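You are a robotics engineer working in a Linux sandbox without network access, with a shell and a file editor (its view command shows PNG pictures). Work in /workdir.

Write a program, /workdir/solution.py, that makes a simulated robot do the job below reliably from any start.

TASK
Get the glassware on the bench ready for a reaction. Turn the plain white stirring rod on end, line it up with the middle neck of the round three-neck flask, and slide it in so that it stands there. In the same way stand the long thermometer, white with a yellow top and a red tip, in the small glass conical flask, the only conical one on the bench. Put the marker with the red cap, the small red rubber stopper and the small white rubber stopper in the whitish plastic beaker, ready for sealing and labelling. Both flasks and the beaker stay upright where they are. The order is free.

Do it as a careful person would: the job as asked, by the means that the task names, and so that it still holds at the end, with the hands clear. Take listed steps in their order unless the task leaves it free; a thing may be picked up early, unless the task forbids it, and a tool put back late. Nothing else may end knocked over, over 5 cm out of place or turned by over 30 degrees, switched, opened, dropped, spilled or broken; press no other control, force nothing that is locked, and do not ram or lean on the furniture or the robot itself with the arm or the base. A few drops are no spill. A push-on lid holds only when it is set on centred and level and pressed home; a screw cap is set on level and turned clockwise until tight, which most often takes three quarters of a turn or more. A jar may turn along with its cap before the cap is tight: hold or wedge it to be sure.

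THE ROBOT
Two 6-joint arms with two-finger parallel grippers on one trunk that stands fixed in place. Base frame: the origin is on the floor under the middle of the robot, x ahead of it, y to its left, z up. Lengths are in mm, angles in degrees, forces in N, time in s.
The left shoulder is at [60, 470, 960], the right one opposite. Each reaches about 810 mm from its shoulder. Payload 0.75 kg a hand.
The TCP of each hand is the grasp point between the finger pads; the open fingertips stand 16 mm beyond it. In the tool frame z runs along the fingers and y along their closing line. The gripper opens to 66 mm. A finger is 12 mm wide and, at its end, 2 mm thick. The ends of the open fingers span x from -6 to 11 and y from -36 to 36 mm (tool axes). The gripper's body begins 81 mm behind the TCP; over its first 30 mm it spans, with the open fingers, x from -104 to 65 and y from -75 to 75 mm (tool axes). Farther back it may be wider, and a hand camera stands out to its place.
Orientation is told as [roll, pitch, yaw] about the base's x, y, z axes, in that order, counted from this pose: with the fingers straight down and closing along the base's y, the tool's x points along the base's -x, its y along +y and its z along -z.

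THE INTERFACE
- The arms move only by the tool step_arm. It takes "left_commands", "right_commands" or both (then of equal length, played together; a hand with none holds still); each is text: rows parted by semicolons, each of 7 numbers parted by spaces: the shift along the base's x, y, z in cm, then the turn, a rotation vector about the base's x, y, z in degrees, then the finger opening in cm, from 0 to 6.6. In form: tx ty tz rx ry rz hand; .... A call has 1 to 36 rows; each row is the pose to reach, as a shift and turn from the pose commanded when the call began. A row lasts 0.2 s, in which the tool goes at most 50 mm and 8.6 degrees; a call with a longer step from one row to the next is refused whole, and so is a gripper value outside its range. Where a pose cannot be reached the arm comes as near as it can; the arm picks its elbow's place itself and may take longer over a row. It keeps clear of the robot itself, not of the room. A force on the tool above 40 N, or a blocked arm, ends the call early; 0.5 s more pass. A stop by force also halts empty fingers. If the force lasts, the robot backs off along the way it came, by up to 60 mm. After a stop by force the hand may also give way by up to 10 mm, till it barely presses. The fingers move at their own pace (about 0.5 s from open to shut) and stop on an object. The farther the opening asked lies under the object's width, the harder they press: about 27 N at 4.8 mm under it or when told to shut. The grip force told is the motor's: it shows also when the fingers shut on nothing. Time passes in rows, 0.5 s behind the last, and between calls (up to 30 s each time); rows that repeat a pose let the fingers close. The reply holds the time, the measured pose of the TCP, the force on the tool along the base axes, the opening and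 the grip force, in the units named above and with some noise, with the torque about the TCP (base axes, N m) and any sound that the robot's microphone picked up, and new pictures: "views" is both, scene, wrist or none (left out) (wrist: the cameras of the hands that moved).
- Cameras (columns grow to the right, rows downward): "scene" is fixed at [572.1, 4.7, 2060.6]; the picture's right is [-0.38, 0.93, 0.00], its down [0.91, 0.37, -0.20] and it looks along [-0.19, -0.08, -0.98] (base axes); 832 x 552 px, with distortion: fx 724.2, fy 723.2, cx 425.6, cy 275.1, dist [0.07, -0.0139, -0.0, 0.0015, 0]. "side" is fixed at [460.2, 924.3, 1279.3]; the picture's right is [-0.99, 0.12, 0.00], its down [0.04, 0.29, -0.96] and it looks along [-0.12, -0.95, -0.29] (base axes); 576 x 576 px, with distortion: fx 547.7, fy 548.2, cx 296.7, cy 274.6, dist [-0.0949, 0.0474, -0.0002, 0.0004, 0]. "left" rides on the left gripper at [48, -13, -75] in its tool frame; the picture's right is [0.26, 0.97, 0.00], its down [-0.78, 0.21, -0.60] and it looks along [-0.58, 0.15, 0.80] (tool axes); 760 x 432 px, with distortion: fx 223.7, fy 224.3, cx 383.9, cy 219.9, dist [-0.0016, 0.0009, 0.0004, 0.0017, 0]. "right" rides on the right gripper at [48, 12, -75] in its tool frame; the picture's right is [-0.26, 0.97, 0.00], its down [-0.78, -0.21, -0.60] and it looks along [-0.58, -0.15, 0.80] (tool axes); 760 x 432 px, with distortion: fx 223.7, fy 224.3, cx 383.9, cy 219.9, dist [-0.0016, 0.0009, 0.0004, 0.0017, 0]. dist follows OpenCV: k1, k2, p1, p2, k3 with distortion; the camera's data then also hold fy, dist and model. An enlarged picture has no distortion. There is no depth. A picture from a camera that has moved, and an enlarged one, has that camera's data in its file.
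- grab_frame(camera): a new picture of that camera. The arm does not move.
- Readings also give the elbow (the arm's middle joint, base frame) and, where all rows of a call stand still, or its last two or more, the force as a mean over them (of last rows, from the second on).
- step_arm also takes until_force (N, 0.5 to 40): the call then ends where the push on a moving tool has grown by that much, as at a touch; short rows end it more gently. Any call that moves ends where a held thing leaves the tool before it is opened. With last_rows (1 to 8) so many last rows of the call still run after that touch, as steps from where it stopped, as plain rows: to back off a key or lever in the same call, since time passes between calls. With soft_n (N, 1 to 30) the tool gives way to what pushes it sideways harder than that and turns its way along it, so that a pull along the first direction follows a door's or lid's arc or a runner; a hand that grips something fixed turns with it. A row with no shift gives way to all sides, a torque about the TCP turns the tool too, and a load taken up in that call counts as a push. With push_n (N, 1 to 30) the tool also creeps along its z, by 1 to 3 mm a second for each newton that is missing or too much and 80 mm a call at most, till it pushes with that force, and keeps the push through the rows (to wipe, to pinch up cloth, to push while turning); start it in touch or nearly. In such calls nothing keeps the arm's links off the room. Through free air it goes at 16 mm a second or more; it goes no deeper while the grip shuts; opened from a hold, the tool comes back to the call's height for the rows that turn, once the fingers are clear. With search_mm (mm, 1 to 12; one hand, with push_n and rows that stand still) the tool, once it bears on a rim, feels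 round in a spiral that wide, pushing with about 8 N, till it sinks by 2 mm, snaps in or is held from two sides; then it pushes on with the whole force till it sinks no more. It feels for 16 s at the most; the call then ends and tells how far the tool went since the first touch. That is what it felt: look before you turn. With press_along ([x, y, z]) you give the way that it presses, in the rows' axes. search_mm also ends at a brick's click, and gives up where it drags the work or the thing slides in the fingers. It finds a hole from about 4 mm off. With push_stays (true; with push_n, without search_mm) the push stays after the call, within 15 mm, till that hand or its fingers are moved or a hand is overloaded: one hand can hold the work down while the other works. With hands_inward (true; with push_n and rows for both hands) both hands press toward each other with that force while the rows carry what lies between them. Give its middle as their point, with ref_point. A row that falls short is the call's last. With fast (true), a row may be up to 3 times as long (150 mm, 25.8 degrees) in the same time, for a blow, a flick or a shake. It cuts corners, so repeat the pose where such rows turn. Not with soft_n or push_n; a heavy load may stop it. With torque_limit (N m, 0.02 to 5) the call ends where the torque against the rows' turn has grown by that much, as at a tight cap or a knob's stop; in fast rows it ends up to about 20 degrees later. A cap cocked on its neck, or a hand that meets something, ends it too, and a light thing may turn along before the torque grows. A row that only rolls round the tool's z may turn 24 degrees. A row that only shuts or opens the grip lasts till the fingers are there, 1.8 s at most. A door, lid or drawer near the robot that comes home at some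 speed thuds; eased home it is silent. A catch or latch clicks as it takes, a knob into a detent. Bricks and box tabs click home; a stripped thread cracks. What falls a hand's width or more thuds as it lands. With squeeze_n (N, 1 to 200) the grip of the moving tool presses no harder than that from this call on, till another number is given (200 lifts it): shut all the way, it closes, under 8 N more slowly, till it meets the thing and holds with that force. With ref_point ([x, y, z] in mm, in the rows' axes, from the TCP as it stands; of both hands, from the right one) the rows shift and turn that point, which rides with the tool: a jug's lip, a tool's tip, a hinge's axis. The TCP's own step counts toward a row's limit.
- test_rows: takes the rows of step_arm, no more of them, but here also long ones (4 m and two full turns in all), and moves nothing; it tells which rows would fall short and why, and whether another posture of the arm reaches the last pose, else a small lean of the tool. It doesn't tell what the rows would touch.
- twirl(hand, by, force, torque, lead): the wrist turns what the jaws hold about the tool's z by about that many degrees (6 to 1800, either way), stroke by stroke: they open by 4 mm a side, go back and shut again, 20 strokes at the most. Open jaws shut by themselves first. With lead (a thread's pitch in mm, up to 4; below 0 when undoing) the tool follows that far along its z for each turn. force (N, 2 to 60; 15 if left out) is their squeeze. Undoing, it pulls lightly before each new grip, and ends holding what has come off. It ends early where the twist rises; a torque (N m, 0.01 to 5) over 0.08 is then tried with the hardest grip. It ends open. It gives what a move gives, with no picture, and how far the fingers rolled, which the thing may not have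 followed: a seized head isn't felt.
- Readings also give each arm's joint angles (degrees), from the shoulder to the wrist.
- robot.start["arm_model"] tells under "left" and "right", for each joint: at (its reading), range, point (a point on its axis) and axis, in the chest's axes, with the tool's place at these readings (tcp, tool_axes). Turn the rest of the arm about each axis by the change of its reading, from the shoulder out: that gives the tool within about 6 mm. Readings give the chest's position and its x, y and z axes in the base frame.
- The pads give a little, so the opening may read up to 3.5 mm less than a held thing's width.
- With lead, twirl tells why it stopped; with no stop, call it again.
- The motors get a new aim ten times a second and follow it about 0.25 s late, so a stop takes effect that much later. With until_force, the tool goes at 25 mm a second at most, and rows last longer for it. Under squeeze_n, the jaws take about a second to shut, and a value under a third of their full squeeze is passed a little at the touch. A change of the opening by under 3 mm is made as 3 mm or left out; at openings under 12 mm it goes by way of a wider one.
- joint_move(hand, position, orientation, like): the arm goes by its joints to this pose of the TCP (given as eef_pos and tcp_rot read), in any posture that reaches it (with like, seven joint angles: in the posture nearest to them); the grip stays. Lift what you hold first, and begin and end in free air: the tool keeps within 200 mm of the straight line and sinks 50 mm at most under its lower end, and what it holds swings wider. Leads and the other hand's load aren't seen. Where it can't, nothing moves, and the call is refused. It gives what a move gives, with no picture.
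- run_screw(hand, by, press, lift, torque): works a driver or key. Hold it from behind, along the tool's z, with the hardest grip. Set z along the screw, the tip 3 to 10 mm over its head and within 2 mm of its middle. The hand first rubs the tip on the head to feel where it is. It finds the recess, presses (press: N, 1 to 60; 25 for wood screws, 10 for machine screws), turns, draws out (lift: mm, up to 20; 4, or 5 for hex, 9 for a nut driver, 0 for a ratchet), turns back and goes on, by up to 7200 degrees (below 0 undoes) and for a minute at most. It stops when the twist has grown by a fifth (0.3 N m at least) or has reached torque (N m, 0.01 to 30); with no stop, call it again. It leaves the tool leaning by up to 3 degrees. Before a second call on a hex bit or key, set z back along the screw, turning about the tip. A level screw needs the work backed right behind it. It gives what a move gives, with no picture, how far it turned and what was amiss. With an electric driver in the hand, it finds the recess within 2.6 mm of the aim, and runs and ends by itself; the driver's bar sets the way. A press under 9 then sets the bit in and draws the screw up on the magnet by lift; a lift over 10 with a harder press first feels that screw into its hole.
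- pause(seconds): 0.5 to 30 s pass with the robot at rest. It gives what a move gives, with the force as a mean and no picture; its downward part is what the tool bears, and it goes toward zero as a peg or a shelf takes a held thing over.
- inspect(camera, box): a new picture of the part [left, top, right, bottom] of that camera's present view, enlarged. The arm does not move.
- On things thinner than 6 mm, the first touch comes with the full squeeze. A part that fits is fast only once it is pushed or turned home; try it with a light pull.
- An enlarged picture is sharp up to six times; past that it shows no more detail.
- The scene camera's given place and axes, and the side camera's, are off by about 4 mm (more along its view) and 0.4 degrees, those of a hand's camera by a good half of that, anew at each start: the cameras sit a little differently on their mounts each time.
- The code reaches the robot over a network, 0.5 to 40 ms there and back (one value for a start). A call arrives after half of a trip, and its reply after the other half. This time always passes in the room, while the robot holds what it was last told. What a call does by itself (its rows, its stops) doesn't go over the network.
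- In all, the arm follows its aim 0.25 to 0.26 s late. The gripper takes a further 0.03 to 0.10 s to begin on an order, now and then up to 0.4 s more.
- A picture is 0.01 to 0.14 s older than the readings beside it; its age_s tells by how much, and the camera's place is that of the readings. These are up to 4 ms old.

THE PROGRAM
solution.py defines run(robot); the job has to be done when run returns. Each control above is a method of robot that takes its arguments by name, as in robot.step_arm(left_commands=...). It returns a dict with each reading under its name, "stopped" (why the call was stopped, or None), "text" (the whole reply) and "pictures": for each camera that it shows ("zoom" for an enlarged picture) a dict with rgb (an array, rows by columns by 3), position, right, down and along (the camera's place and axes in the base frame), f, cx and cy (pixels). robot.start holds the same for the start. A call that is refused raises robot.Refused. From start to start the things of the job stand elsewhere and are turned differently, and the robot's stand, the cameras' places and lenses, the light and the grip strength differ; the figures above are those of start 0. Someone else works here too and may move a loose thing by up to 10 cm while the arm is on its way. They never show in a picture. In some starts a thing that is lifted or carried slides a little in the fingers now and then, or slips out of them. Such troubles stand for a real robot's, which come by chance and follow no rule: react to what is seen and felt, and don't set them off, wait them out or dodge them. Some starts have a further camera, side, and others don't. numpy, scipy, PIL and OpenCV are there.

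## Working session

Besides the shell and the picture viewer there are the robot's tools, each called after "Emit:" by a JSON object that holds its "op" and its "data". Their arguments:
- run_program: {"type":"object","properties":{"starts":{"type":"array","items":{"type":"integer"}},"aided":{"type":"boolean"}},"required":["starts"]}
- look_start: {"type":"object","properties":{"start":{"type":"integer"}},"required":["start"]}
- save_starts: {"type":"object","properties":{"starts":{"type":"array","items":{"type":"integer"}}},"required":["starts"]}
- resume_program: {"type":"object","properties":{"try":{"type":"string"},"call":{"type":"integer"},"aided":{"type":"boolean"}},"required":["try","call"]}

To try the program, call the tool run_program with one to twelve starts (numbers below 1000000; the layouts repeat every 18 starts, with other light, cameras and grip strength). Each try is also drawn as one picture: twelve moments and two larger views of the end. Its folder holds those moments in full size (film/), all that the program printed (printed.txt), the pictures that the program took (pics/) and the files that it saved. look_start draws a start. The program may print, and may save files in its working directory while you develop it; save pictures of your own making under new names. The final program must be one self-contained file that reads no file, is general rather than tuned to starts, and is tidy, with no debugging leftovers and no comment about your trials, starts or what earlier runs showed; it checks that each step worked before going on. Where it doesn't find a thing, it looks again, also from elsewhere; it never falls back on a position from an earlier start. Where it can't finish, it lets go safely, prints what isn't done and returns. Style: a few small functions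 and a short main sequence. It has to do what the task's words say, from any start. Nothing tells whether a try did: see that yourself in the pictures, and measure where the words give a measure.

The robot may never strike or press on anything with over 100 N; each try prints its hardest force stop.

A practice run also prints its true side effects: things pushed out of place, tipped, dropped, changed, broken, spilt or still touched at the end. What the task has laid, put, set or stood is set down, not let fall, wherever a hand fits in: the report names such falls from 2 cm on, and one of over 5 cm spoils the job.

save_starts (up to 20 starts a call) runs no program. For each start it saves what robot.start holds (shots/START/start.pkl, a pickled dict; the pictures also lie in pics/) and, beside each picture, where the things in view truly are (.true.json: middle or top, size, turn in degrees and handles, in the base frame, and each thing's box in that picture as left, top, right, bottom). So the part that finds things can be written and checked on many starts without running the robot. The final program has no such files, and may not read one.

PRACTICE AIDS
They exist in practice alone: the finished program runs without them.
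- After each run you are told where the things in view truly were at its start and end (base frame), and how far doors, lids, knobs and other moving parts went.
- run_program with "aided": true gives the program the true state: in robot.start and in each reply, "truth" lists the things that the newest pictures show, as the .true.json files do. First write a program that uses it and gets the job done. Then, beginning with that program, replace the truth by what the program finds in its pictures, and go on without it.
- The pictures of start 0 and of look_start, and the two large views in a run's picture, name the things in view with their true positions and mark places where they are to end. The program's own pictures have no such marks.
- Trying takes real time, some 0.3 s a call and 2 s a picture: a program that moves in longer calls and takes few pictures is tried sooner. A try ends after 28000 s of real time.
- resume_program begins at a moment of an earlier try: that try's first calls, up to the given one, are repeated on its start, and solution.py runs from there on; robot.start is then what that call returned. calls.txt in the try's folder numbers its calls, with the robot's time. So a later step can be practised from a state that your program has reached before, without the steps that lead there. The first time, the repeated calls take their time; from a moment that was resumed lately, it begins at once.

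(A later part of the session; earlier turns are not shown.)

```bash
cd /workdir && cat src/d_cell.py src/e_things.py src/g_plan.py dev/aided_main.py dev/footer.py
```

```text
# ---------------------------------------------------------------- the work cell

CALIBRATION_POSTURES = ((-10, -30, 115, -15, 55, 150), (-15, 25, 55, -10, 105, 105), (-60, 25, 65, 40, 115, 70),
                        (-60, -10, 105, 35, 60, 60), (-20, 30, 60, -55, 90, -55), (-10, -30, 125, -50, 60, -70),
                        (-60, 20, 60, 30, 90, -140))        # the left arm's; they keep the hand well over the bench


class Cell:
    """The robot at the bench: its calibrated cameras, the things known so far, and safe ways between them."""

    def __init__(self, robot):
        self.robot = robot
        self.arms = [Arm(robot, 'left'), Arm(robot, 'right')]
        self.scene_pose = camera_pose(robot.start['pictures']['scene'])
        self.found = {}
        self.clutter = [(650, 0, 330, BENCH + 150)]

    def other(self, arm):
        return self.arms[arm is self.arms[0]]

    def lens(self, arm=None):
        """A camera's present data: a hand's, or the scene camera's."""
        picture = self.robot.start['pictures'][arm.name if arm else 'scene']
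        return dict(picture, pose=arm.pose @ arm.mount if arm else self.scene_pose)

    def picture(self, arm=None, box=None):
        name = arm.name if arm else 'scene'
        if box is None:
            picture = self.robot.grab_frame(camera=name)['pictures'][name]
        else:
            picture = self.robot.inspect(camera=name, box=[int(v) for v in box])['pictures']['zoom']
        return dict(picture, pose=self.lens(arm)['pose'])

    def close_up(self, points, arm=None):
        """The largest picture, up to six times enlarged, that holds these points."""
        lens = self.lens(arm)
        size = np.array(lens['rgb'].shape[1::-1])
        uv = project(lens, points).clip(0, size)
        half = size / 2 * np.clip((np.ptp(uv, axis=0) / size).max(), 1 / 6, 1)
        middle = np.clip((uv.min(axis=0) + uv.max(axis=0)) / 2, half, size - half)
        return self.picture(arm, np.r_[middle - half, middle + half])

    def tiles(self):
        """Enlarged scene pictures that cover the work area."""
        lens = self.lens()
        size = np.array(lens['rgb'].shape[1::-1])
        tile = size / 3
        grid = list(product(range(200, 661, 20), range(-560, 501, 20), (BENCH, BENCH + 125)))
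        uv = project(lens, grid)
        uv = uv[((uv >= 0) & (uv < size)).all(axis=1)]

        def starts(values, i):
            count = int(np.ceil(max(np.ptp(values) - 20, 1) / (tile[i] - 20)))
            return np.linspace(values.min(), values.max() - tile[i], count).clip(0, size[i] - tile[i])

        return [self.picture(box=np.r_[u, v, tile + (u, v)]) for v in starts(uv[:, 1], 1)
                for u in starts(uv[(uv[:, 1] >= v) & (uv[:, 1] <= v + tile[1]), 0], 0)]

    def calibrate(self, tiles):
        """Fit the joints' offsets and all cameras' places to hand pictures of the mapped bench."""
        landmarks, descriptors = View(tiles, level(BENCH), WORK_AREA).features()
        samples = []
        for arm in self.arms:
            for posture in CALIBRATION_POSTURES:
                self.travel(arm, np.multiply(posture, [arm.side, 1, 1, arm.side, 1, arm.side]))
                picture = self.picture(arm)
                pairs = match_bench(picture, landmarks, descriptors)
                if pairs:
                    samples.append((arm, arm.read, picture, *pairs))
            self.travel(arm, arm.home)
        if min(sum(sample[0] is arm for sample in samples) for arm in self.arms) < 3:
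            raise Trouble('the hand cameras do not recognise the bench')

        def unpack(x):
            return self.scene_pose @ nudge(x[:6]), {arm: (y[:6], arm.mount @ nudge(y[6:]))
                                                    for arm, y in zip(self.arms, (x[6:18], x[18:]))}

        def misfit(x):
            scene, models = unpack(x)
            errors = [2 * x / np.r_[[5] * 3, [0.4] * 3, ([2] * 6 + [2.5] * 3 + [0.25] * 3) * 2]]
            for arm, read, picture, known, uv in samples:
                offsets, mount = models[arm]
                points = rescale(apply(scene @ np.linalg.inv(self.scene_pose), known), scene[:3, 3], BENCH)
                errors.append((project(picture, points, arm.fk(read + offsets) @ mount) - uv).ravel())
            return np.concatenate(errors)

        fit = least_squares(misfit, np.zeros(30), loss='soft_l1', f_scale=2.0)
        self.scene_pose, models = unpack(fit.x)
        for arm in self.arms:
            arm.offsets, arm.mount = models[arm]
        trace('calibrated', len(samples), [len(s[3]) for s in samples], np.sqrt(np.mean(fit.fun ** 2)), fit.x)

    def posts(self, without=()):
        """Upright cylinders (x, y, radius, top) round all that stands or lies on the bench."""
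        rows = [post for thing, place in self.found.items() if thing not in without for post in thing.posts(place)]
        return np.reshape(rows + self.clutter, (-1, 4))

    def travel(self, arm, goal, without=(), pace=26.0):
        """Go to joint angles, swinging up at the shoulder as far as it takes to pass over everything."""
        if np.abs(goal - arm.q).max() < 3:
            return
        posts, other = self.posts(without), self.other(arm)
        body = other.spheres(other.q)

        def risk(q0, q1):
            count = 2 + int(np.abs(q1 - q0).max() / 5)
            return sum(max(0, 45 - room(arm.spheres(q), posts, body)) ** 2 for q in np.linspace(q0, q1, count))

        lifts = (0, 8, 16, 26, 38)
        outs, ins = ([q - [0, lift, 0, 0, 0, 0] for lift in lifts] for q in (arm.q, goal))
        up, down = [risk(arm.q, q) for q in outs], [risk(q, goal) for q in ins]
        i, j = min(product(range(5), repeat=2), key=lambda ij: up[ij[0]] + down[ij[1]] + 40 * sum(ij)
                   + 3 * risk(outs[ij[0]], ins[ij[1]]))
        corners = [arm.q] + [outs[i]] * (i > 0) + [ins[j]] * (j > 0) + [goal]
        trace('travel', arm.name, i, j, goal)
        arm.follow([q for q0, q1 in zip(corners, corners[1:]) for q in arm.steps(q0, q1, pace)])


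def room_to_posts(spheres, posts):
    if len(posts) == 0:
        return np.inf
    aside = cdist(spheres[:, :2], posts[:, :2]) - posts[:, 2]
    above = spheres[:, 2:3] - posts[:, 3]
    outside = np.hypot(aside.clip(0, None), above.clip(0, None)) + np.maximum(aside, above).clip(None, 0)
    return (outside - spheres[:, 3:]).min()


def room_between(spheres, others):
    return (cdist(spheres[:, :3], others[:, :3]) - spheres[:, 3:] - others[:, 3]).min()


def room(spheres, posts, body):
    """Least distance from spheres to the posts, the other arm's body and the bench."""
    return min(room_to_posts(spheres, posts), room_between(spheres, body), (spheres[:, 2] - spheres[:, 3]).min() - BENCH)


# ---------------------------------------------------------------- the things

@dataclass(frozen=True)
class Vessel:
    """Its place is the middle of its mouth."""
    name: str
    bore: float         # radius of the opening
    shape: tuple        # (radius, height) of cylinders that enclose it, the last up to the mouth
    floor: float        # height of its inner bottom

    @property
    def height(self):
        return self.shape[-1][1]

    def posts(self, mouth):
        return [(*mouth[:2], radius, BENCH + height) for radius, height in self.shape]


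@dataclass(frozen=True)
class Stick:
    """Its place is the two ends of its axis, tip first."""
    name: str
    length: float
    radius: float
    holds: tuple        # distances from the tip at which it may be pinched, the best first
    tilt: float         # best slant of the fingers towards the tip
    reversible: bool
    vessel: Vessel

    def spheres(self, ends):
        points = np.linspace(*ends, int(self.length / 14))
        return np.c_[points, np.full(len(points), self.radius)]

    def posts(self, ends):
        return [(x, y, r + 2, z + r) for x, y, z, r in self.spheres(ends)]


@dataclass(frozen=True)
class Stopper:
    """Its place is the middle of its top."""
    name: str
    vessel: Vessel
    radius: float = 10.5
    height: float = 15.0

    def posts(self, top):
        return [(*top[:2], self.radius, BENCH + self.height)]


BEAKER = Vessel('plastic beaker', 31.0, ((34, 94),), 2.0)
ROUND_FLASK = Vessel('three-neck flask', 10.5, ((51, 85), (46, 127)), 2.0)
CONICAL_FLASK = Vessel('conical flask', 13.0, ((36, 30), (29, 60), (22, 90), (17, 123)), 2.0)
RED_STOPPER = Stopper('red stopper', BEAKER)
WHITE_STOPPER = Stopper('white stopper', BEAKER)
MARKER = Stick('marker', 118.0, 7.0, (100, 105), 30, True, BEAKER)
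ROD = Stick('stirring rod', 205.0, 4.0, (172, 160, 184), 15, True, ROUND_FLASK)
THERMOMETER = Stick('thermometer', 300.0, 3.5, (190, 170, 215), 5, False, CONICAL_FLASK)


# ---------------------------------------------------------------- choosing grips and poses

HOVER = 45.0        # the hand looks from this height over its grip
PLAY = 9.0          # room between each open finger and the thing


def strain(arm, q):
    """A cost for postures close to the stretched arm, a straight wrist or a joint's end."""
    if q is None:
        return np.inf
    stretch = np.linalg.norm(arm.chain(q)[1] - arm.shoulder)
    spare = np.minimum(q - LOWEST, HIGHEST - q)
    return max(0, stretch - 540) / 8 + max(0, 35 - q[4]) / 3 + np.clip(8 - spare, 0, None).sum() / 2


def crowding(distance, enough=22.0, least=2.0):
    return np.inf if distance < least else max(0.0, enough - distance) ** 2 / 20


def pose_cost(arm, poses, posts, opening, load=None):
    """Strain and crowding at the worst of these poses; the fingers may come down to the bench."""
    joints = [arm.ik(T) for T in poses]
    cost = max(strain(arm, q) for q in joints)
    if cost == np.inf:
        return cost
    spheres = np.vstack([arm.spheres(q, opening, load) for q in joints])
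    body = spheres[spheres[:, 3] > 15]
    return cost + crowding(min(room_to_posts(spheres, posts), (body[:, 2] - body[:, 3]).min() - BENCH))


def pinch(point, along, tilt, lean, half_width, tip_height):
    """The tool pose that has point between the fingertips and x over the level direction along."""
    R = np.array([along, np.cross(along, UP), -UP]).T @ rot('x', lean) @ rot('y', tilt)
    lowest = min((R @ [x, y, FINGERTIP])[2] for x in (-6, 6) for y in (-half_width - 1, half_width + 1))
    return pose(point - R[:, 2] * (point[2] + lowest - tip_height) / R[2, 2], R)


def upright(ends, yaw, tip):
    """The tool pose that hangs a stick, given by its ends in the tool frame, plumb with its tip at a point."""
    down = unit(ends[0] - ends[1])
    across = unit([0, 1, 0] - down[1] * down)
    R = rot('z', yaw) @ np.array([-UP, [0, 1, 0], [1, 0, 0]]).T @ np.array([down, across, np.cross(down, across)])
    return pose(tip - R @ ends[0], R)


def plan_standing(cell, arm, stick, ends):
    """Cost and yaw of the best way to lower a held stick into its vessel."""
    vessel, mouth = stick.vessel, cell.found[stick.vessel]
    posts = cell.posts(without=[stick])
    heights = (mouth[2] + 25, mouth[2] - 50, BENCH + vessel.floor + 8)
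    outward = heading(mouth - arm.shoulder)
    return min((pose_cost(arm, [upright(ends, outward + yaw, np.r_[mouth[:2], z]) for z in heights], posts,
                          2 * (stick.radius + PLAY), np.zeros((0, 4))) + abs(yaw) / 30, outward + yaw)
               for yaw in range(-60, 61, 10))


def plan_stick_grip(cell, stick):
    """The best arm and pose to pinch a lying stick so that it can then be stood up, and the stick's ends."""
    posts, options = cell.posts(without=[stick]), []
    place = cell.found[stick]
    for arm, hold, tilt in product(cell.arms, stick.holds, range(-10, 41, 10)):
        grips = []
        for ends, lean, skew in product([place, place[::-1]][:1 + stick.reversible], (0, -8, 8, -16, 16), (0, -7, 7)):
            along = unit((ends[0] - ends[1]) * [1, 1, 0])
            T = pinch(ends[0] - hold * along, along, tilt, lean, stick.radius, BENCH + 0.5)
            T = pose(T[:3, 3], rot('z', skew) @ T[:3, :3])
            cost = pose_cost(arm, [T, shifted(T, HOVER * UP)], posts, 2 * (stick.radius + PLAY))
            grips.append((cost + abs(lean) / 2 + abs(skew), T, ends))
        cost, T, ends = min(grips, key=lambda grip: grip[0])
        if cost < np.inf:
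            cost += plan_standing(cell, arm, stick, held_ends(stick, T, ends))[0]
            options.append((cost + abs(tilt - stick.tilt) / 4 + stick.holds.index(hold), arm, T, ends, hold, tilt))
    best = cheapest(options, f'no way to take the {stick.name}')
    trace('grip', stick.name, best[0].name, best[3:], best[0].ik(best[1]))
    return best[:3]


def held_ends(stick, T, ends):
    """A stick's ends in the tool frame once the fingers have shut on it and squared it."""
    local = apply(np.linalg.inv(T), ends)
    return local * [1, 0, 1]


def cheapest(options, complaint):
    best = min(options, key=lambda option: option[0], default=[np.inf])
    if best[0] == np.inf:
        raise Trouble(complaint)
    trace('cost', best[0])
    return best[1:]


def plan_dropping(cell, arm, stopper, held):
    """Cost and tool pose that hold a stopper, at point held of the tool, deepest in the beaker."""
    mouth, posts = cell.found[BEAKER], cell.posts(without=[stopper, BEAKER])
    rim = np.array([[*(mouth + rot('z', a) @ [BEAKER.bore + 1, 0, -1]), 1] for a in range(0, 360, 8)])
    outward, opening, options = heading(mouth - arm.shoulder), 2 * stopper.radius + 6, []
    for tilt, roll in product((0, 10, 20, 30, 40), (0, -40, 40)):
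        R = rot('z', outward) @ rot('y', -tilt) @ FINGERS_DOWN @ rot('z', roll)
        for depth in range(40, 0, -3):
            T = pose(mouth - depth * UP + 0.5 * depth * R[:, 2] * [1, 1, 0] - R @ held, R)
            q = arm.ik(T)
            if q is None or room_between(arm.spheres(q, opening), rim) > 2.5:
                cost = pose_cost(arm, [T, shifted(T, -(depth + 35) * R[:, 2])], posts, opening)
                options.append((cost + (40 - depth) / 2 + abs(roll) / 40, T))
                break
    return min(options, key=lambda option: option[0])


def plan_stopper_grip(cell, stopper):
    """The best arm and pose to pinch a stopper's cap."""
    posts, cap, options = cell.posts(without=[stopper]), cell.found[stopper] - 3 * UP, []
    for arm in cell.arms:
        later = plan_dropping(cell, arm, stopper, np.array([0, 0, 10.0]))[0]
        for yaw, tilt in product(range(-160, 161, 20), (0, -10, 10, -20, 20, -30, 30)):
            along = rot('z', heading(cap - arm.shoulder) + yaw) @ [-1, 0, 0]
            T = pinch(cap, along, tilt, 0, stopper.radius, BENCH + 4)
            cost = pose_cost(arm, [T, shifted(T, HOVER * UP)], posts, 2 * (stopper.radius + PLAY))
            options.append((cost + later + abs(tilt) / 5 + abs(yaw) / 60, arm, T))
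    return cheapest(options, f'no way to take the {stopper.name}')


def plan_watching(cell, watcher, worker, T, stick):
    """A posture from which the free hand's camera sees the vessel's mouth and the stick held over it at T."""
    mouth, posts, options = cell.found[stick.vessel], cell.posts(without=[stick]), []
    body = np.vstack([worker.spheres(worker.ik(T, slack=4)), [[*(mouth + h * UP), 30] for h in range(0, 330, 30)]])
    others = cell.posts(without=[stick, stick.vessel])
    for bearing, distance, dip in product(range(-40, 41, 10), (300, 350, 400, 450, 500), (20, 28, 36, 44)):
        R = rot('z', heading(mouth - watcher.shoulder) + bearing) @ rot('y', 90 + dip) @ rot('z', -90)
        camera = pose(mouth + 40 * UP - distance * R[:, 2], R @ rot('z', 180))
        q = watcher.ik(camera @ np.linalg.inv(watcher.mount))
        if q is not None:
            spheres = watcher.spheres(q, OPEN)
            sight = np.c_[np.linspace(camera[:3, 3], mouth, 25), np.full(25, 15.0)]
            cost = (strain(watcher, q) + crowding(room(spheres, posts, body), 70, 30) / 8
                    + crowding(room_to_posts(sight, others), 15, -np.inf) + distance / 50 + abs(dip - 36) / 4
                    + 30 * (1 - abs(unit(R[:, 2] * [1, 1, 0]) @ T[:3, 1])))
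            options.append((cost, q))
    return cheapest(options, f'no place to watch the {stick.vessel.name} from')[0]


NAMES={'plastic beaker':BEAKER,'clean three-neck flask':ROUND_FLASK,'conical flask':CONICAL_FLASK,'red septum':RED_STOPPER,'white septum':WHITE_STOPPER,'red marker':MARKER,'white stirring rod':ROD,'lab thermometer':THERMOMETER}
def from_truth(truth):
    out={}
    for t in truth:
        k=NAMES.get(t['name'])
        if k is None: continue
        c=np.array(t['centre'])
        if isinstance(k,Stick):
            d=rot('z',t['yaw'])@([-1,0,0] if k is THERMOMETER else [0,1,0]); c[2]=BENCH+k.radius+(k is THERMOMETER)
            out[k]=np.array([c+d*k.length/2,c-d*k.length/2])
        else: out[k]=np.r_[c[:2],BENCH+k.height]
    return out
def tr(cell,thing):
    r=cell.robot.grab_frame(camera='side')
    for t in r.get('truth',[]):
        if NAMES.get(t['name']) is thing: trace('   truth',t['name'],t['centre'],t['yaw'],t['tilt'],t['foot_top_z'])
def side(cell,P,rad=70):
    p=cell.robot.start['pictures']['side'];p=dict(p,pose=camera_pose(p))
    uv=project(p,P);h=max(48,p['f']*rad/np.linalg.norm(P-p['position']));uv=uv.clip(h,576-h)
    r=cell.robot.inspect(camera='side',box=[int(v) for v in np.r_[uv-h,uv+h]])
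    return {NAMES[t['name']]:t for t in r.get('truth',[]) if t['name'] in NAMES}
def err(arm,T,tag): trace(tag,arm.pose[:3,3]-T[:3,3],turn_between(T[:3,:3],arm.pose[:3,:3]),'bias',arm.bias)
def pick(cell,arm,thing,T):
    arm.opening=OPEN
    H=shifted(T,HOVER*UP)
    cell.travel(arm,arm.ik(H)); err(arm,H,'hover');arm.settle(H); err(arm,H,'settled');cell.picture(arm)
    arm.grip(2*(thing.radius+PLAY))
    L=shifted(T,12*UP);arm.slide(L);err(arm,L,'low');arm.settle(L);err(arm,L,'settled');cell.picture(arm)
    arm.slide(T,4);err(arm,T,'down');side(cell,T[:3,3],50)
    arm.grip(0);err(arm,T,'shut');trace('width',arm.width);G=arm.pose
    arm.slide(H);cell.picture(arm);trace('width',arm.width,side(cell,H[:3,3],120).get(thing))
    return G
def run(robot):
    cell=Cell(robot)
    for arm in cell.arms: cell.travel(arm,arm.home)
    cell.calibrate(cell.tiles())
    cell.clutter=[]
    cell.found=from_truth(robot.start['truth'])
    for st in (RED_STOPPER,WHITE_STOPPER):
        arm,T=plan_stopper_grip(cell,st);cap=cell.found.pop(st)-3*UP
        G=pick(cell,arm,st,T);held=apply(np.linalg.inv(G),cap)
        D=plan_dropping(cell,arm,st,held)[1];H=shifted(D,-60*D[:3,2])
        cell.travel(arm,arm.ik(H,4));arm.settle(H);cell.picture(arm);arm.slide(D);err(arm,D,'in beaker');trace(apply(D,held),side(cell,D[:3,3]).get(st))
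        arm.grip(27);trace(side(cell,D[:3,3]).get(st));arm.slide(H);arm.grip(OPEN);cell.picture(arm);cell.travel(arm,arm.home)
    for st in (MARKER,ROD,THERMOMETER):
        arm,T,ends=plan_stick_grip(cell,st);cell.found.pop(st);w=cell.other(arm)
        G=pick(cell,arm,st,T);ends=held_ends(st,G,ends);arm.load=st.spheres(ends)
        mouth=cell.found[st.vessel];yaw=plan_standing(cell,arm,st,ends)[1]
        H=upright(ends,yaw,mouth+25*UP)
        cell.travel(arm,arm.ik(H,4));err(arm,H,'above');arm.settle(H,1.5,ends[0]);err(arm,H,'settled')
        cell.travel(w,plan_watching(cell,w,arm,H,st));cell.picture(w)
        def snap():
            pts=apply(arm.pose,ends);cell.close_up([mouth-35*UP,pts[0],arm.pose[:3,3]+30*UP],w);cell.close_up([mouth-30*UP,mouth+50*UP])
            trace('tip',pts[0]-mouth,'mid',pts.mean(0),arm.width,side(cell,mouth,120).get(st))
        snap()
        for z in (mouth[2]-15,mouth[2]-60,BENCH+(20 if st is MARKER else 5)):
            D=upright(ends,yaw,np.r_[mouth[:2],z]);arm.slide(D,5);err(arm,D,'in');snap()
        arm.grip(2*(st.radius+PLAY));arm.load=np.zeros((0,4));snap()
        arm.slide(shifted(D,-70*D[:3,2]),6);snap()
        cell.clutter.append((*mouth[:2],st.length/4,BENCH+st.length))
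        cell.travel(arm,arm.home);cell.travel(w,w.home)
    tr(cell,ROD)


import pickle as _pk, os as _os, time as _time
np.set_printoptions(suppress=True, linewidth=220, precision=2)
_LOG = []
_TR = []
def trace(*a):
    _TR.append(' '.join(str(round(float(x), 2) if isinstance(x, (float, np.floating)) else x) for x in (f'[{len(_LOG)}]',) + a))
    with open('trace.txt', 'a') as f: f.write(_TR[-1] + '\n')
class _Rec:
    def __init__(s, robot): s.robot = robot; s.start = robot.start; s.Refused = robot.Refused
    def __getattr__(s, n):
        def f(**k):
            r = getattr(s.robot, n)(**k)
            _LOG.append((n, k, {a: b for a, b in r.items() if a != 'pictures'}))
            return r
        return f
_PICS = []
_picture = Cell.picture
def _pic(self, arm=None, box=None):
    p = _picture(self, arm, box)
    import sys
    names = [sys._getframe(i).f_code.co_name for i in (1, 2, 3)]
    _PICS.append(dict({k: v for k, v in p.items() if k != 'rgb'}, call=len(_LOG), cam=arm.name if arm else 'scene', zoom=box is not None, by=names,
                      arms={a.name: dict(q=a.q, pose=a.pose, opening=a.opening, width=a.width, mount=a.mount) for a in self.arms},
                      found={k.name: v for k, v in self.found.items()}))
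    return p
Cell.picture = _pic
_run = run
def run(robot):
    t = _time.time()
    try: _run(_Rec(robot))
    finally:
        trace('real', _time.time() - t, 'cpu', _time.process_time())
        _pk.dump(dict(log=_LOG, pics=_PICS, start={a: b for a, b in robot.start.items() if a != 'pictures'}), open('log.pkl', 'wb'))
```

```bash
cd /workdir && ls -la --time-style=full-iso runs/005_start2 runs/005_start2/pics | head -40; cat runs/005_start2/trace.txt | cut -c1-220 | head -150
```

```text
runs/005_start2:
total 2748
drwxr-xr-x  4 agent agent    4096 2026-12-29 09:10:34.198578440 +0000 .
drwxr-xr-x 10 agent agent    4096 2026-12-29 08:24:10.774703441 +0000 ..
-rw-r--r--  1 agent agent    5861 1970-01-01 00:00:00.000000000 +0000 calls.txt
drwxr-xr-x  2 agent agent    4096 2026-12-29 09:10:34.158578442 +0000 film
-rw-r--r--  1 agent agent 1495710 1970-01-01 00:00:00.000000000 +0000 film.png
-rw-r--r--  1 agent agent 1226007 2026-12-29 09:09:21.062581725 +0000 log.pkl
drwxr-xr-x  2 agent agent   12288 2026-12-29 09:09:21.040423088 +0000 pics
-rw-r--r--  1 agent agent       0 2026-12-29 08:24:11.060562064 +0000 printed.txt
-rw-r--r--  1 agent agent   35316 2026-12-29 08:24:10.781265401 +0000 solution.py
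-rw-r--r--  1 agent agent   12788 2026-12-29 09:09:21.055234178 +0000 trace.txt

runs/005_start2/pics:
total 60660
drwxr-xr-x 2 agent agent  12288 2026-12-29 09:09:21.040423088 +0000 .
drwxr-xr-x 4 agent agent   4096 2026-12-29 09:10:34.198578440 +0000 ..
-rw-r--r-- 1 agent agent    273 1970-01-01 00:00:00.000000000 +0000 000_left.json
-rw-r--r-- 1 agent agent 519022 1970-01-01 00:00:00.000000000 +0000 000_left.png
-rw-r--r-- 1 agent agent    276 1970-01-01 00:00:00.000000000 +0000 000_right.json
-rw-r--r-- 1 agent agent 550701 1970-01-01 00:00:00.000000000 +0000 000_right.png
-rw-r--r-- 1 agent agent    269 1970-01-01 00:00:00.000000000 +0000 000_scene.json
-rw-r--r-- 1 agent agent 746074 1970-01-01 00:00:00.000000000 +0000 000_scene.png
-rw-r--r-- 1 agent agent    271 1970-01-01 00:00:00.000000000 +0000 000_side.json
-rw-r--r-- 1 agent agent 487245 1970-01-01 00:00:00.000000000 +0000 000_side.png
-rw-r--r-- 1 agent agent    196 1970-01-01 00:00:00.000000000 +0000 004_zoom.json
-rw-r--r-- 1 agent agent 725205 1970-01-01 00:00:00.000000000 +0000 004_zoom.png
-rw-r--r-- 1 agent agent    194 1970-01-01 00:00:00.000000000 +0000 005_zoom.json
-rw-r--r-- 1 agent agent 708420 1970-01-01 00:00:00.000000000 +0000 005_zoom.png
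-rw-r--r-- 1 agent agent    195 1970-01-01 00:00:00.000000000 +0000 006_zoom.json
-rw-r--r-- 1 agent agent 698074 1970-01-01 00:00:00.000000000 +0000 006_zoom.png
-rw-r--r-- 1 agent agent    198 1970-01-01 00:00:00.000000000 +0000 007_zoom.json
-rw-r--r-- 1 agent agent 730624 1970-01-01 00:00:00.000000000 +0000 007_zoom.png
-rw-r--r-- 1 agent agent    197 1970-01-01 00:00:00.000000000 +0000 008_zoom.json
-rw-r--r-- 1 agent agent 725314 1970-01-01 00:00:00.000000000 +0000 008_zoom.png
-rw-r--r-- 1 agent agent    197 1970-01-01 00:00:00.000000000 +0000 009_zoom.json
-rw-r--r-- 1 agent agent 723950 1970-01-01 00:00:00.000000000 +0000 009_zoom.png
-rw-r--r-- 1 agent agent    276 1970-01-01 00:00:00.000000000 +0000 013_left.json
-rw-r--r-- 1 agent agent 520827 1970-01-01 00:00:00.000000000 +0000 013_left.png
-rw-r--r-- 1 agent agent    279 1970-01-01 00:00:00.000000000 +0000 016_left.json
[0] travel left 0 0 [ 34.7  -33.14  98.3    0.   114.84  -0.3 ]
[1] travel right 0 0 [-34.7  -33.14  98.3    0.   114.84   0.3 ]
[8] travel left 0 0 [-10 -30 115 -15  55 150]
[11] travel left 0 1 [-15  25  55 -10 105 105]
[13] travel left 1 1 [-60  25  65  40 115  70]
[15] travel left 1 0 [-60 -10 105  35  60  60]
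[17] travel left 1 1 [-20  30  60 -55  90 -55]
[20] travel left 1 0 [-10 -30 125 -50  60 -70]
[22] travel left 0 1 [ -60   20   60   30   90 -140]
[24] travel left 0 0 [ 34.7  -33.14  98.3    0.   114.84  -0.3 ]
[26] travel right 0 0 [  10  -30  115   15   55 -150]
[29] travel right 0 1 [  15   25   55   10  105 -105]
[31] travel right 1 1 [ 60  25  65 -40 115 -70]
[33] travel right 1 0 [ 60 -10 105 -35  60 -60]
[35] travel right 0 2 [20 30 60 55 90 55]
[38] travel right 1 0 [ 10 -30 125  50  60  70]
[40] travel right 0 1 [ 60  20  60 -30  90 140]
[42] travel right 0 0 [-34.7  -33.14  98.3    0.   114.84   0.3 ]
[44] calibrated 14 [80, 80, 80, 80, 80, 80, 80, 80, 80, 80, 80, 80, 80, 80] 0.42 [-2.57 -4.99  8.31 -0.24 -0.2   0.15 -0.39  0.13  0.01  0.72  1.42  1.35 -0.08  0.1   5.05 -0.25 -0.25 -0.12 -0.33  0.1  -0.01  0.56  2.69 
[44] cost 12.2
[44] travel left 0 1 [-65.29  16.22  90.56   0.    73.22   0.  ]
[46] hover [-0.7  -0.17  4.92] [-0.85 -0.41  0.15] bias [0. 0. 0. 0. 0. 0.]
[52] settled [ 0.1  -0.1   0.45] [-0.13 -0.08  0.15] bias [ 0.16  0.83 -0.37  0.    0.3   0.44]
[55] low [-0.51  1.21 -1.44] [ 0.06  0.01 -0.06] bias [ 0.16  0.83 -0.37  0.    0.3   0.44]
[57] settled [ 0.08 -0.85 -0.25] [-0.25 -0.03  0.08] bias [ 0.16  0.82 -0.46  0.04  0.4   0.44]
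[59] down [-0.63  1.47 -1.69] [0.24 0.09 0.04] bias [ 0.16  0.82 -0.46  0.04  0.4   0.44]
[61] shut [-0.92  1.34 -1.69] [ 0.2   0.17 -0.01] bias [ 0.16  0.82 -0.46  0.04  0.4   0.44]
[61] width 18.9
[64] width 18.9 {'name': 'red septum', 'centre': [244.0, 82.0, 934.0], 'size': [21.0, 21.0, 15.0], 'yaw': 115.0, 'tilt': 10, 'foot_top_z': [924.0, 943.0]}
[64] travel left 1 1 [-64.21  23.02  64.5    0.01  82.48  -0.03]
[73] in beaker [-1.3   0.29 -0.88] [ 0.2   0.18 -0.15] bias [ 0.16  0.72 -0.54  0.03  0.6   0.34]
[74] [286.38   2.22 964.  ] {'name': 'red septum', 'centre': [289.0, 4.0, 958.0], 'size': [21.0, 21.0, 15.0], 'yaw': 116.0, 'tilt': 14, 'foot_top_z': [948.0, 969.0]}
[76] {'name': 'red septum', 'centre': [289.0, 2.0, 892.0], 'size': [21.0, 21.0, 15.0], 'yaw': 115.0, 'tilt': 1, 'foot_top_z': [884.0, 900.0]}
[79] travel left 1 0 [ 34.7  -33.14  98.3    0.   114.84  -0.3 ]
[81] cost 14.27
[81] travel left 0 3 [-53.82  33.06  63.47   0.    83.47  80.  ]
[83] hover [-1.18  0.19  0.41] [ 0.02  0.74 -0.25] bias [ 0.16  0.72 -0.54  0.03  0.6   0.34]
[86] settled [ 0.26  0.57 -0.27] [0.02 0.24 0.11] bias [-0.04  0.69 -0.36  0.5  -0.02 -0.08]
[89] low [-0.37  0.52 -1.23] [0.08 0.16 0.  ] bias [-0.04  0.69 -0.36  0.5  -0.02 -0.08]
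[92] settled [ 0.17 -0.22 -0.21] [-0.08  0.04  0.  ] bias [-0.04  0.69 -0.42  0.5  -0.02 -0.08]
[94] down [-0.47  1.23 -0.32] [ 0.22  0.14 -0.02] bias [-0.04  0.69 -0.42  0.5  -0.02 -0.08]
[96] shut [-0.26  0.94 -0.32] [ 0.13  0.08 -0.02] bias [-0.04  0.69 -0.42  0.5  -0.02 -0.08]
[96] width 18.9
[99] width 18.9 {'name': 'white septum', 'centre': [364.0, 52.0, 928.0], 'size': [21.0, 21.0, 15.0], 'yaw': 57.0, 'tilt': 2, 'foot_top_z': [920.0, 936.0]}
[99] travel left 1 1 [-64.28  23.27  64.38   0.02  82.34  -0.11]
[108] in beaker [ 0.1   1.03 -1.05] [ 0.22 -0.1   0.01] bias [ 0.18  0.73 -0.65  0.05  0.6   0.22]
[109] [286.49   1.98 961.  ] {'name': 'white septum', 'centre': [294.0, -4.0, 956.0], 'size': [21.0, 21.0, 15.0], 'yaw': 127.0, 'tilt': 10, 'foot_top_z': [946.0, 966.0]}
[111] {'name': 'white septum', 'centre': [299.0, -5.0, 903.0], 'size': [21.0, 21.0, 15.0], 'yaw': -86.0, 'tilt': 117, 'foot_top_z': [887.0, 918.0]}
[114] travel left 1 0 [ 34.7  -33.14  98.3    0.   114.84  -0.3 ]
[116] cost 5.83
[116] grip marker right (105, 30) [34.06 38.86 67.76 18.11 97.44 36.57]
[116] travel right 0 1 [ 34.06  36.5   63.16  18.53 104.05  38.79]
[118] hover [-1.28 -3.14  7.31] [ 0.69 -0.92 -0.39] bias [0. 0. 0. 0. 0. 0.]
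[124] settled [-0.28 -1.58 -0.99] [-0.25 -0.03 -0.23] bias [ 0.13  1.8  -1.65  0.    0.84  0.05]
[127] low [2.05 1.22 9.44] [ 0.72 -1.67  0.09] bias [ 0.13  1.8  -1.65  0.    0.84  0.05]
[133] settled [-0.93 -1.23 -0.02] [-0.13  0.37  0.  ] bias [ 0.17  2.11 -1.68  0.05  0.88  0.22]
[135] down [-1.34 -0.56 -0.96] [-0.12  0.12 -0.18] bias [ 0.17  2.11 -1.68  0.05  0.88  0.22]
[137] shut [-1.34 -0.56 -0.96] [-0.12  0.12 -0.18] bias [ 0.17  2.11 -1.68  0.05  0.88  0.22]
[137] width 12.3
[140] width 12.3 {'name': 'red marker', 'centre': [342.0, -167.0, 927.0], 'size': [14.0, 118.0, 14.0], 'yaw': -94.0, 'tilt': 1, 'foot_top_z': [920.0, 935.0]}
[140] travel right 4 1 [ 78.43   4.15  94.67 -56.3   46.2   71.89]
[142] above [-0.82  5.6  -4.24] [-0.32  0.38 -0.13] bias [ 0.17  2.11 -1.68  0.05  0.88  0.22]
[146] settled [ 0.72  0.73 -0.17] [ 0.01 -0.16  0.02] bias [-0.02  1.05 -0.92  0.08  0.8   0.02]
[146] cost 6.01
[146] travel left 0 0 [-72.55 -12.15  90.35   5.69  85.54  -3.15]
[151] tip [ 1.03  0.76 24.85] mid [ 286.87    3.75 1057.85] 12.3 {'name': 'red marker', 'centre': [297.0, 4.0, 1053.0], 'size': [14.0, 118.0, 14.0], 'yaw': -52.0, 'tilt': 93, 'foot_top_z': [993.0, 1112.0]}
[152] in [ 0.72 -0.3   1.16] [ 0.11 -0.18 -0.07] bias [-0.02  1.05 -0.92  0.08  0.8   0.02]
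[155] tip [  1.07  -0.1  -13.8 ] mid [ 286.89    2.79 1019.2 ] 12.3 {'name': 'red marker', 'centre': [297.0, 3.0, 1013.0], 'size': [14.0, 118.0, 14.0], 'yaw': -52.0, 'tilt': 93, 'foot_top_z': [954.0, 1073.0]}
[156] in [ 0.73 -1.25  0.64] [ 0.15 -0.31 -0.07] bias [-0.02  1.05 -0.92  0.08  0.8   0.02]
[159] tip [  1.33  -0.96 -59.3 ] mid [287.01   1.88 973.7 ] 12.3 {'name': 'red marker', 'centre': [296.0, 3.0, 968.0], 'size': [14.0, 118.0, 14.0], 'yaw': -52.0, 'tilt': 93, 'foot_top_z': [909.0, 1027.0]}
[160] in [ 1.62 -0.18  4.06] [ 0.28 -0.77 -0.03] bias [-0.02  1.05 -0.92  0.08  0.8   0.02]
[163] tip [  3.1    0.35 -69.79] mid [288.31   3.06 963.2 ] 12.3 {'name': 'red marker', 'centre': [298.0, 4.0, 957.0], 'size': [14.0, 118.0, 14.0], 'yaw': -52.0, 'tilt': 94, 'foot_top_z': [898.0, 1016.0]}
[167] tip [  3.54   0.18 -69.55] mid [288.67   2.87 963.44] 32.3 {'name': 'red marker', 'centre': [305.0, 8.0, 956.0], 'size': [14.0, 118.0, 14.0], 'yaw': -52.0, 'tilt': 86, 'foot_top_z': [897.0, 1016.0]}
[171] tip [-50.   -34.4  -37.78] mid [235.66 -31.42 995.22] 32.3 {'name': 'red marker', 'centre': [305.0, 8.0, 956.0], 'size': [14.0, 118.0, 14.0], 'yaw': -52.0, 'tilt': 86, 'foot_top_z': [897.0, 1016.0]}
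[171] travel right 0 0 [-34.7  -33.14  98.3    0.   114.84   0.3 ]
[173] travel left 0 0 [ 34.7  -33.14  98.3    0.   114.84  -0.3 ]
[174] cost 2.25
[174] grip stirring rod left (172, 10) [ -29.67    8.02  113.01  -11.49   56.6  -100.53]
[174] travel left 0 0 [ -29.67    4.16  108.55  -10.6    64.78 -102.36]
[175] hover [-1.56  0.4  -0.21] [1.1  0.65 0.06] bias [ 0.18  0.73 -0.65  0.05  0.6   0.22]
[180] settled [-0.3   0.04  0.38] [ 0.04  0.06 -0.05] bias [ 0.46  0.67 -0.17 -0.73 -0.38  0.96]
[183] low [-0.32  0.34 -1.15] [ 0.42  0.19 -0.22] bias [ 0.46  0.67 -0.17 -0.73 -0.38  0.96]
[185] settled [ 0.48 -0.3   0.31] [ 0.01 -0.03  0.06] bias [ 0.47  0.52 -0.15 -0.91 -0.47  1.12]
[187] down [ 0.11 -0.25 -0.93] [ 0.22  0.05 -0.01] bias [ 0.47  0.52 -0.15 -0.91 -0.47  1.12]
[189] shut [-0.2   0.13 -0.54] [ 0.37  0.21 -0.01] bias [ 0.47  0.52 -0.15 -0.91 -0.47  1.12]
[189] width 6.2
[192] width 6.2 {'name': 'white stirring rod', 'centre': [354.0, 187.0, 931.0], 'size': [8.0, 205.0, 8.0], 'yaw': 167.0, 'tilt': 2, 'foot_top_z': [926.0, 935.0]}
[192] travel left 1 1 [-27.3    6.26  85.97 -78.65  45.84  83.64]
[194] above [ 4.69  2.19 -0.42] [-0.59 -0.72  0.59] bias [ 0.47  0.52 -0.15 -0.91 -0.47  1.12]
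[199] settled [ 0.95  0.56 -0.35] [-0.07 -0.09  0.09] bias [ 0.11  0.33 -0.34  0.74  0.02 -0.64]
[199] cost 11.25
[199] travel right 0 0 [ 68.66  11.19  71.13 -19.46  70.39  22.17]
[205] tip [ 1.23  0.34 24.67] mid [ 471.08   90.47 1134.17] 6.2 {'name': 'white stirring rod', 'centre': [476.0, 90.0, 1135.0], 'size': [8.0, 205.0, 8.0], 'yaw': 15.0, 'tilt': 90, 'foot_top_z': [1032.0, 1237.0]}
[206] in [-0.08  0.69 -1.33] [ 0.07 -0.09  0.2 ] bias [ 0.11  0.33 -0.34  0.74  0.02 -0.64]
[209] tip [  0.24   0.92 -16.34] mid [ 470.08   90.79 1093.16] 6.2 {'name': 'white stirring rod', 'centre': [476.0, 90.0, 1092.0], 'size': [8.0, 205.0, 8.0], 'yaw': 16.0, 'tilt': 91, 'foot_top_z': [990.0, 1195.0]}
[210] in [-0.42  0.59 -5.47] [ 0.3   0.42 -0.18] bias [ 0.11  0.33 -0.34  0.74  0.02 -0.64]
[213] tip [ -1.73   1.5  -65.56] mid [ 469.02   90.96 1043.94] 6.2 {'name': 'white stirring rod', 'centre': [475.0, 89.0, 1044.0], 'size': [8.0, 205.0, 8.0], 'yaw': 16.0, 'tilt': 91, 'foot_top_z': [942.0, 1147.0]}
[214] in [-0.3   0.78 -0.09] [-0.15 -0.1  -0.05] bias [ 0.11  0.33 -0.34  0.74  0.02 -0.64]
[217] tip [  -0.02    0.32 -122.05] mid [469.81  90.59 987.45] 6.2 {'name': 'white stirring rod', 'centre': [476.0, 89.0, 987.0], 'size': [8.0, 205.0, 8.0], 'yaw': 16.0, 'tilt': 91, 'foot_top_z': [884.0, 1089.0]}
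[221] tip [  -0.33    0.46 -122.28] mid [469.59  90.64 987.22] 26.2 {'name': 'white stirring rod', 'centre': [500.0, 85.0, 983.0], 'size': [8.0, 205.0, 8.0], 'yaw': 17.0, 'tilt': 85, 'foot_top_z': [881.0, 1084.0]}
[225] tip [ -21.36   67.05 -113.14] mid [449.29 156.76 996.36] 26.2 {'name': 'white stirring rod', 'centre': [500.0, 85.0, 983.0], 'size': [8.0, 205.0, 8.0], 'yaw': 17.0, 'tilt': 85, 'foot_top_z': [881.0, 1084.0]}
[225] travel left 4 0 [ 34.7  -33.14  98.3    0.   114.84  -0.3 ]
[227] travel right 0 0 [-34.7  -33.14  98.3    0.   114.84   0.3 ]
[229] cost 1.92
[229] grip thermometer right (190, 0) [ 24.19  -0.19 123.31   0.    56.89 -67.81]
[229] travel right 0 0 [ 24.19  -4.48 118.57   0.    65.91 -67.81]
[230] hover [-1.29 -1.42  3.58] [0.07 2.08 0.12] bias [-0.02  1.05 -0.92  0.08  0.8   0.02]
[236] settled [-0.57  0.88  0.48] [0.27 0.21 0.24] bias [ 0.73  0.92  0.04 -1.04 -1.17  1.17]
[239] low [-0.57 -1.43 -0.13] [-0.35  0.48  0.15] bias [ 0.73  0.92  0.04 -1.04 -1.17  1.17]
[240] settled [-0.78  0.31 -0.05] [-0.07  0.28  0.35] bias [ 0.69  0.88  0.08 -1.07 -1.31  1.33]
[242] down [-0.47 -1.06 -0.52] [-0.23  0.42  0.1 ] bias [ 0.69  0.88  0.08 -1.07 -1.31  1.33]
[244] shut [ 0.11 -0.8  -0.08] [-0.19  0.33  0.2 ] bias [ 0.69  0.88  0.08 -1.07 -1.31  1.33]
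[244] width 9.5
[247] width 9.5 {'name': 'lab thermometer', 'centre': [354.0, -382.0, 932.0], 'size': [300.0, 11.0, 11.0], 'yaw': 92.0, 'tilt': 0, 'foot_top_z': [926.0, 938.0]}
[247] travel right 0 1 [  69.47  -16.5   115.47 -101.97   36.58  104.91]
[249] above [-6.86 10.19 -2.78] [-0.26  0.26  2.97] bias [ 0.69  0.88  0.08 -1.07 -1.31  1.33]
[255] settled [-0.51  0.71  0.39] [ 0.14 -0.08  0.25] bias [ 0.22  0.88 -0.11  0.14  0.63  0.25]
[255] cost 8.01
[255] travel left 0 0 [-72.53   1.55  76.55   7.99  77.97  -3.01]
[261] tip [-0.26  1.21 25.42] mid [ 329.52 -100.15 1178.42] 9.7 {'name': 'lab thermometer', 'centre': [337.0, -102.0, 1179.0], 'size': [300.0, 11.0, 11.0], 'yaw': -138.0, 'tilt': 92, 'foot_top_z': [1029.0, 1329.0]}
[262] in [-0.67  0.87 -5.55] [-0.65  0.41  0.15] bias [ 0.22  0.88 -0.11  0.14  0.63  0.25]
[265] tip [ -2.03  -1.25 -20.68] mid [ 329.03 -100.55 1132.31] 9.7 {'name': 'lab thermometer', 'centre': [337.0, -102.0, 1133.0], 'size': [300.0, 11.0, 11.0], 'yaw': -148.0, 'tilt': 91, 'foot_top_z': [983.0, 1283.0]}
[266] in [-1.67  0.83 -2.07] [-0.22 -0.02  0.64] bias [ 0.22  0.88 -0.11  0.14  0.63  0.25]
[269] tip [ -1.67   0.22 -62.09] mid [ 328.27 -100.21 1090.91] 9.7 {'name': 'lab thermometer', 'centre': [336.0, -101.0, 1091.0], 'size': [300.0, 11.0, 11.0], 'yaw': -142.0, 'tilt': 92, 'foot_top_z': [941.0, 1241.0]}
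[270] in [-1.73 -0.48 -1.24] [-0.15 -0.57  0.5 ] bias [ 0.22  0.88 -0.11  0.14  0.63  0.25]
[273] tip [   0.09   -0.88 -119.15] mid [ 328.6  -101.49 1033.84] 9.7 {'name': 'lab thermometer', 'centre': [336.0, -102.0, 1034.0], 'size': [300.0, 11.0, 11.0], 'yaw': -145.0, 'tilt': 92, 'foot_top_z': [884.0, 1184.0]}
[277] tip [  -0.     -0.41 -119.04] mid [ 327.96 -100.87 1033.95] 24.6 {'name': 'lab thermometer', 'centre': [318.0, -108.0, 1028.0], 'size': [300.0, 11.0, 11.0], 'yaw': -157.0, 'tilt': 105, 'foot_top_z': [881.0, 1174.0]
[281] tip [ -58.    -39.66 -114.5 ] mid [ 270.6  -141.5  1038.49] 24.6 {'name': 'lab thermometer', 'centre': [318.0, -109.0, 1027.0], 'size': [300.0, 11.0, 11.0], 'yaw': -153.0, 'tilt': 106, 'foot_top_z': [882.0, 1173.0]
[281] travel right 4 0 [-34.7  -33.14  98.3    0.   114.84   0.3 ]
[283] travel left 0 0 [ 34.7  -33.14  98.3    0.   114.84  -0.3 ]
[286]    truth white stirring rod [500.0, 85.0, 983.0] 17.0 85 [881.0, 1084.0]
[286] real 2709.48 cpu 58.07
```

```bash
cd /workdir && cat runs/005_start2/printed.txt | head -30; head -60 runs/005_start2/calls.txt | cut -c1-160; tail -3 runs/005_start2/calls.txt | cut -c1-200; nproc; free -m
```

```text
1 3.4 s step_arm
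2 9.6 s step_arm
3 9.6 s inspect
4 9.7 s inspect
5 9.7 s inspect
6 9.7 s inspect
7 9.7 s inspect
8 9.7 s inspect
9 20.1 s step_arm
10 23.4 s step_arm
11 23.4 s grab_frame
12 30.4 s step_arm
13 30.4 s grab_frame
14 38.4 s step_arm
15 38.4 s grab_frame
16 45.4 s step_arm
17 45.4 s grab_frame
18 54.7 s step_arm
19 60.2 s step_arm
20 60.2 s grab_frame
21 67.1 s step_arm
22 67.1 s grab_frame
23 75.3 s step_arm
24 75.3 s grab_frame
25 84.6 s step_arm
26 85.5 s step_arm
27 93.5 s step_arm
28 97.0 s step_arm
29 97.0 s grab_frame
30 103.9 s step_arm
31 103.9 s grab_frame
32 111.7 s step_arm
33 111.7 s grab_frame
34 118.7 s step_arm
35 118.7 s grab_frame
36 128.2 s step_arm
37 133.3 s step_arm
38 133.3 s grab_frame
39 140.1 s step_arm
40 140.1 s grab_frame
41 148.4 s step_arm
42 148.4 s grab_frame
43 157.8 s step_arm
44 158.7 s step_arm
45 168.6 s step_arm
46 170.3 s step_arm
47 171.9 s step_arm
48 173.4 s step_arm
49 174.9 s step_arm
50 176.4 s step_arm
51 177.9 s step_arm
52 179.5 s step_arm
53 179.5 s grab_frame
54 180.8 s step_arm
55 183.5 s step_arm
56 185.1 s step_arm
57 186.6 s step_arm
58 186.6 s grab_frame
59 189.1 s step_arm
60 189.1 s inspect
284 595.6 s step_arm
285 596.8 s step_arm
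286 596.8 s grab_frame
2
               total        used        free      shared  buff/cache   available
Mem:            3984         294        3768          13          92        3690
Swap:              0           0           0
```

```bash
cd /workdir && cat > dev/off.py <<'EOF'
"""offline helpers"""
import pickle, sys, json, glob, os
import numpy as np, cv2
from PIL import Image
sys.path.insert(0,'/workdir')
np.set_printoptions(suppress=True, linewidth=200, precision=2)
def load_src(parts=None):
    g={'trace':lambda *a:None}
    files=sorted(glob.glob('/workdir/src/*.py'))
    for f in files:
        if parts is None or os.path.basename(f)[0] in parts: exec(compile(open(f).read(),f,'exec'),g)
    return g
def load_run(d):
    L=pickle.load(open(f'{d}/log.pkl','rb'))
    for p in L['pics']:
        n='zoom' if p['zoom'] else p['cam']
        p['file']=f"{d}/pics/{p['call']+1:03d}_{n}.png"
        if not os.path.exists(p['file']): p['file']=f"{d}/pics/{p['call']:03d}_{n}.png"
    return L
def rgb(p):
    if 'rgb' not in p: p['rgb']=np.array(Image.open(p['file']).convert('RGB'))
    return p
def save(a,f): Image.fromarray(np.clip(a,0,255).astype(np.uint8)).save(f)
EOF
cat > t8.py <<'EOF'
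from dev.off import *
globals().update(load_src('abcdeg'))
L=load_run('runs/005_start2')
for p in L['pics'][:8]+L['pics'][20:]: print(p['call'],p['cam'],p['zoom'],p['by'][:2],os.path.exists(p['file']),end=' | ')
print(L['pics'][0].keys())
print([ (t['name'],t['centre']) for t in L['start']['truth']])
EOF
python3 t8.py; ls runs/005_start2/pics | grep png | tr '\n' ' '
```

```text
3 scene True ['tiles', 'run'] True | 4 scene True ['tiles', 'run'] True | 5 scene True ['tiles', 'run'] True | 6 scene True ['tiles', 'run'] True | 7 scene True ['tiles', 'run'] True | 8 scene True ['tiles', 'run'] True | 11 left False ['calibrate', 'run'] False | 13 left False ['calibrate', 'run'] True | 53 left False ['pick', 'run'] False | 58 left False ['pick', 'run'] False | 63 left False ['pick', 'run'] False | 72 left False ['run', 'run'] True | 79 left False ['run', 'run'] False | 87 left False ['pick', 'run'] False | 93 left False ['pick', 'run'] True | 98 left False ['pick', 'run'] False | 107 left False ['run', 'run'] False | 114 left False ['run', 'run'] False | 125 right False ['pick', 'run'] False | 134 right False ['pick', 'run'] False | 139 right False ['pick', 'run'] False | 148 left False ['run', 'run'] False | 149 left True ['close_up', 'snap'] False | 150 scene True ['close_up', 'snap'] False | 153 left True ['close_up', 'snap'] False | 154 scene True ['close_up', 'snap'] False | 157 left True ['close_up', 'snap'] False | 158 scene True ['close_up', 'snap'] False | 161 left True ['close_up', 'snap'] False | 162 scene True ['close_up', 'snap'] False | 165 left True ['close_up', 'snap'] True | 166 scene True ['close_up', 'snap'] True | 169 left True ['close_up', 'snap'] True | 170 scene True ['close_up', 'snap'] True | 181 left False ['pick', 'run'] False | 186 left False ['pick',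 'run'] False | 191 left False ['pick', 'run'] False | 202 right False ['run', 'run'] False | 203 right True ['close_up', 'snap'] True | 204 scene True ['close_up', 'snap'] False | 207 right True ['close_up', 'snap'] False | 208 scene True ['close_up', 'snap'] False | 211 right True ['close_up', 'snap'] False | 212 scene True ['close_up', 'snap'] False | 215 right True ['close_up', 'snap'] False | 216 scene True ['close_up', 'snap'] False | 219 right True ['close_up', 'snap'] False | 220 scene True ['close_up', 'snap'] False | 223 right True ['close_up', 'snap'] False | 224 scene True ['close_up', 'snap'] False | 237 right False ['pick', 'run'] True | 241 right False ['pick', 'run'] False | 246 right False ['pick', 'run'] False | 258 left False ['run', 'run'] False | 259 left True ['close_up', 'snap'] True | 260 scene True ['close_up', 'snap'] True | 263 left True ['close_up', 'snap'] False | 264 scene True ['close_up', 'snap'] False | 267 left True ['close_up', 'snap'] False | 268 scene True ['close_up', 'snap'] False | 271 left True ['close_up', 'snap'] False | 272 scene True ['close_up', 'snap'] False | 275 left True ['close_up', 'snap'] False | 276 scene True ['close_up', 'snap'] False | 279 left True ['close_up', 'snap'] False | 280 scene True ['close_up', 'snap'] True | dict_keys(['position', 'right', 'down', 'along', 'f', 'cx', 'cy', 'age_s', 'pose', 'call', 'cam', 'zoom', 'by', 'arms', 'found', 'file'])
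[('red septum', [239.0, 81.0, 887.0]), ('plastic beaker', [286.0, 3.0, 927.0]), ('white septum', [362.0, 57.0, 887.0]), ('red marker', [341.0, -167.0, 887.0]), ('white stirring rod', [347.0, 189.0, 884.0]), ('clean three-neck flask', [470.0, 90.0, 943.0]), ('lab thermometer', [344.0, -383.0, 885.0]), ('conical flask', [330.0, -101.0, 942.0]), ('bench cleaner bottle trigger', [540.0, 501.0, 1060.0]), ('bench cleaner bottle', [540.0, 470.0, 992.0]), ('lab beaker', [560.0, -180.0, 927.0]), ('lab beaker', [570.0, -280.0, 918.0]), ('cork ring', [470.0, 0.0, 891.0]), ('watch glass', [550.0, 350.0, 885.0]), ('lab balance tare button', [622.0, 640.0, 941.0])]
000_left.png 000_right.png 000_scene.png 000_side.png 004_zoom.png 005_zoom.png 006_zoom.png 007_zoom.png 008_zoom.png 009_zoom.png 013_left.png 016_left.png 019_left.png 022_left.png 027_left.png 030_left.png 033_left.png 040_right.png 043_right.png 046_right.png 049_right.png 053_right.png 056_right.png 059_right.png 073_left.png 078_left.png 081_zoom.png 084_left.png 085_zoom.png 094_left.png 097_zoom.png 099_zoom.png 102_left.png 112_left.png 119_left.png 121_zoom.png 124_left.png 125_zoom.png 134_left.png 136_zoom.png 138_zoom.png 142_left.png 154_right.png 164_right.png 166_zoom.png 169_right.png 170_zoom.png 179_left.png 180_zoom.png 181_zoom.png 182_zoom.png 185_zoom.png 186_zoom.png 187_zoom.png 189_zoom.png 190_zoom.png 191_zoom.png 193_zoom.png 194_zoom.png 195_zoom.png 197_zoom.png 198_zoom.png 199_zoom.png 201_zoom.png 202_zoom.png 203_zoom.png 215_left.png 220_left.png 222_zoom.png 225_left.png 226_zoom.png 237_right.png 238_zoom.png 239_zoom.png 240_zoom.png 243_zoom.png 244_zoom.png 245_zoom.png 247_zoom.png 248_zoom.png 249_zoom.png 251_zoom.png 252_zoom.png 253_zoom.png 255_zoom.png 256_zoom.png 257_zoom.png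 259_zoom.png 260_zoom.png 261_zoom.png 275_right.png 279_right.png 281_zoom.png 284_right.png 285_zoom.png 297_left.png 298_zoom.png 299_zoom.png 300_zoom.png 302_zoom.png 303_zoom.png 304_zoom.png 306_zoom.png 307_zoom.png 308_zoom.png 310_zoom.png 311_zoom.png 312_zoom.png 315_zoom.png 316_zoom.png 317_zoom.png 319_zoom.png 320_zoom.png 321_zoom.png 326_side.png 
```

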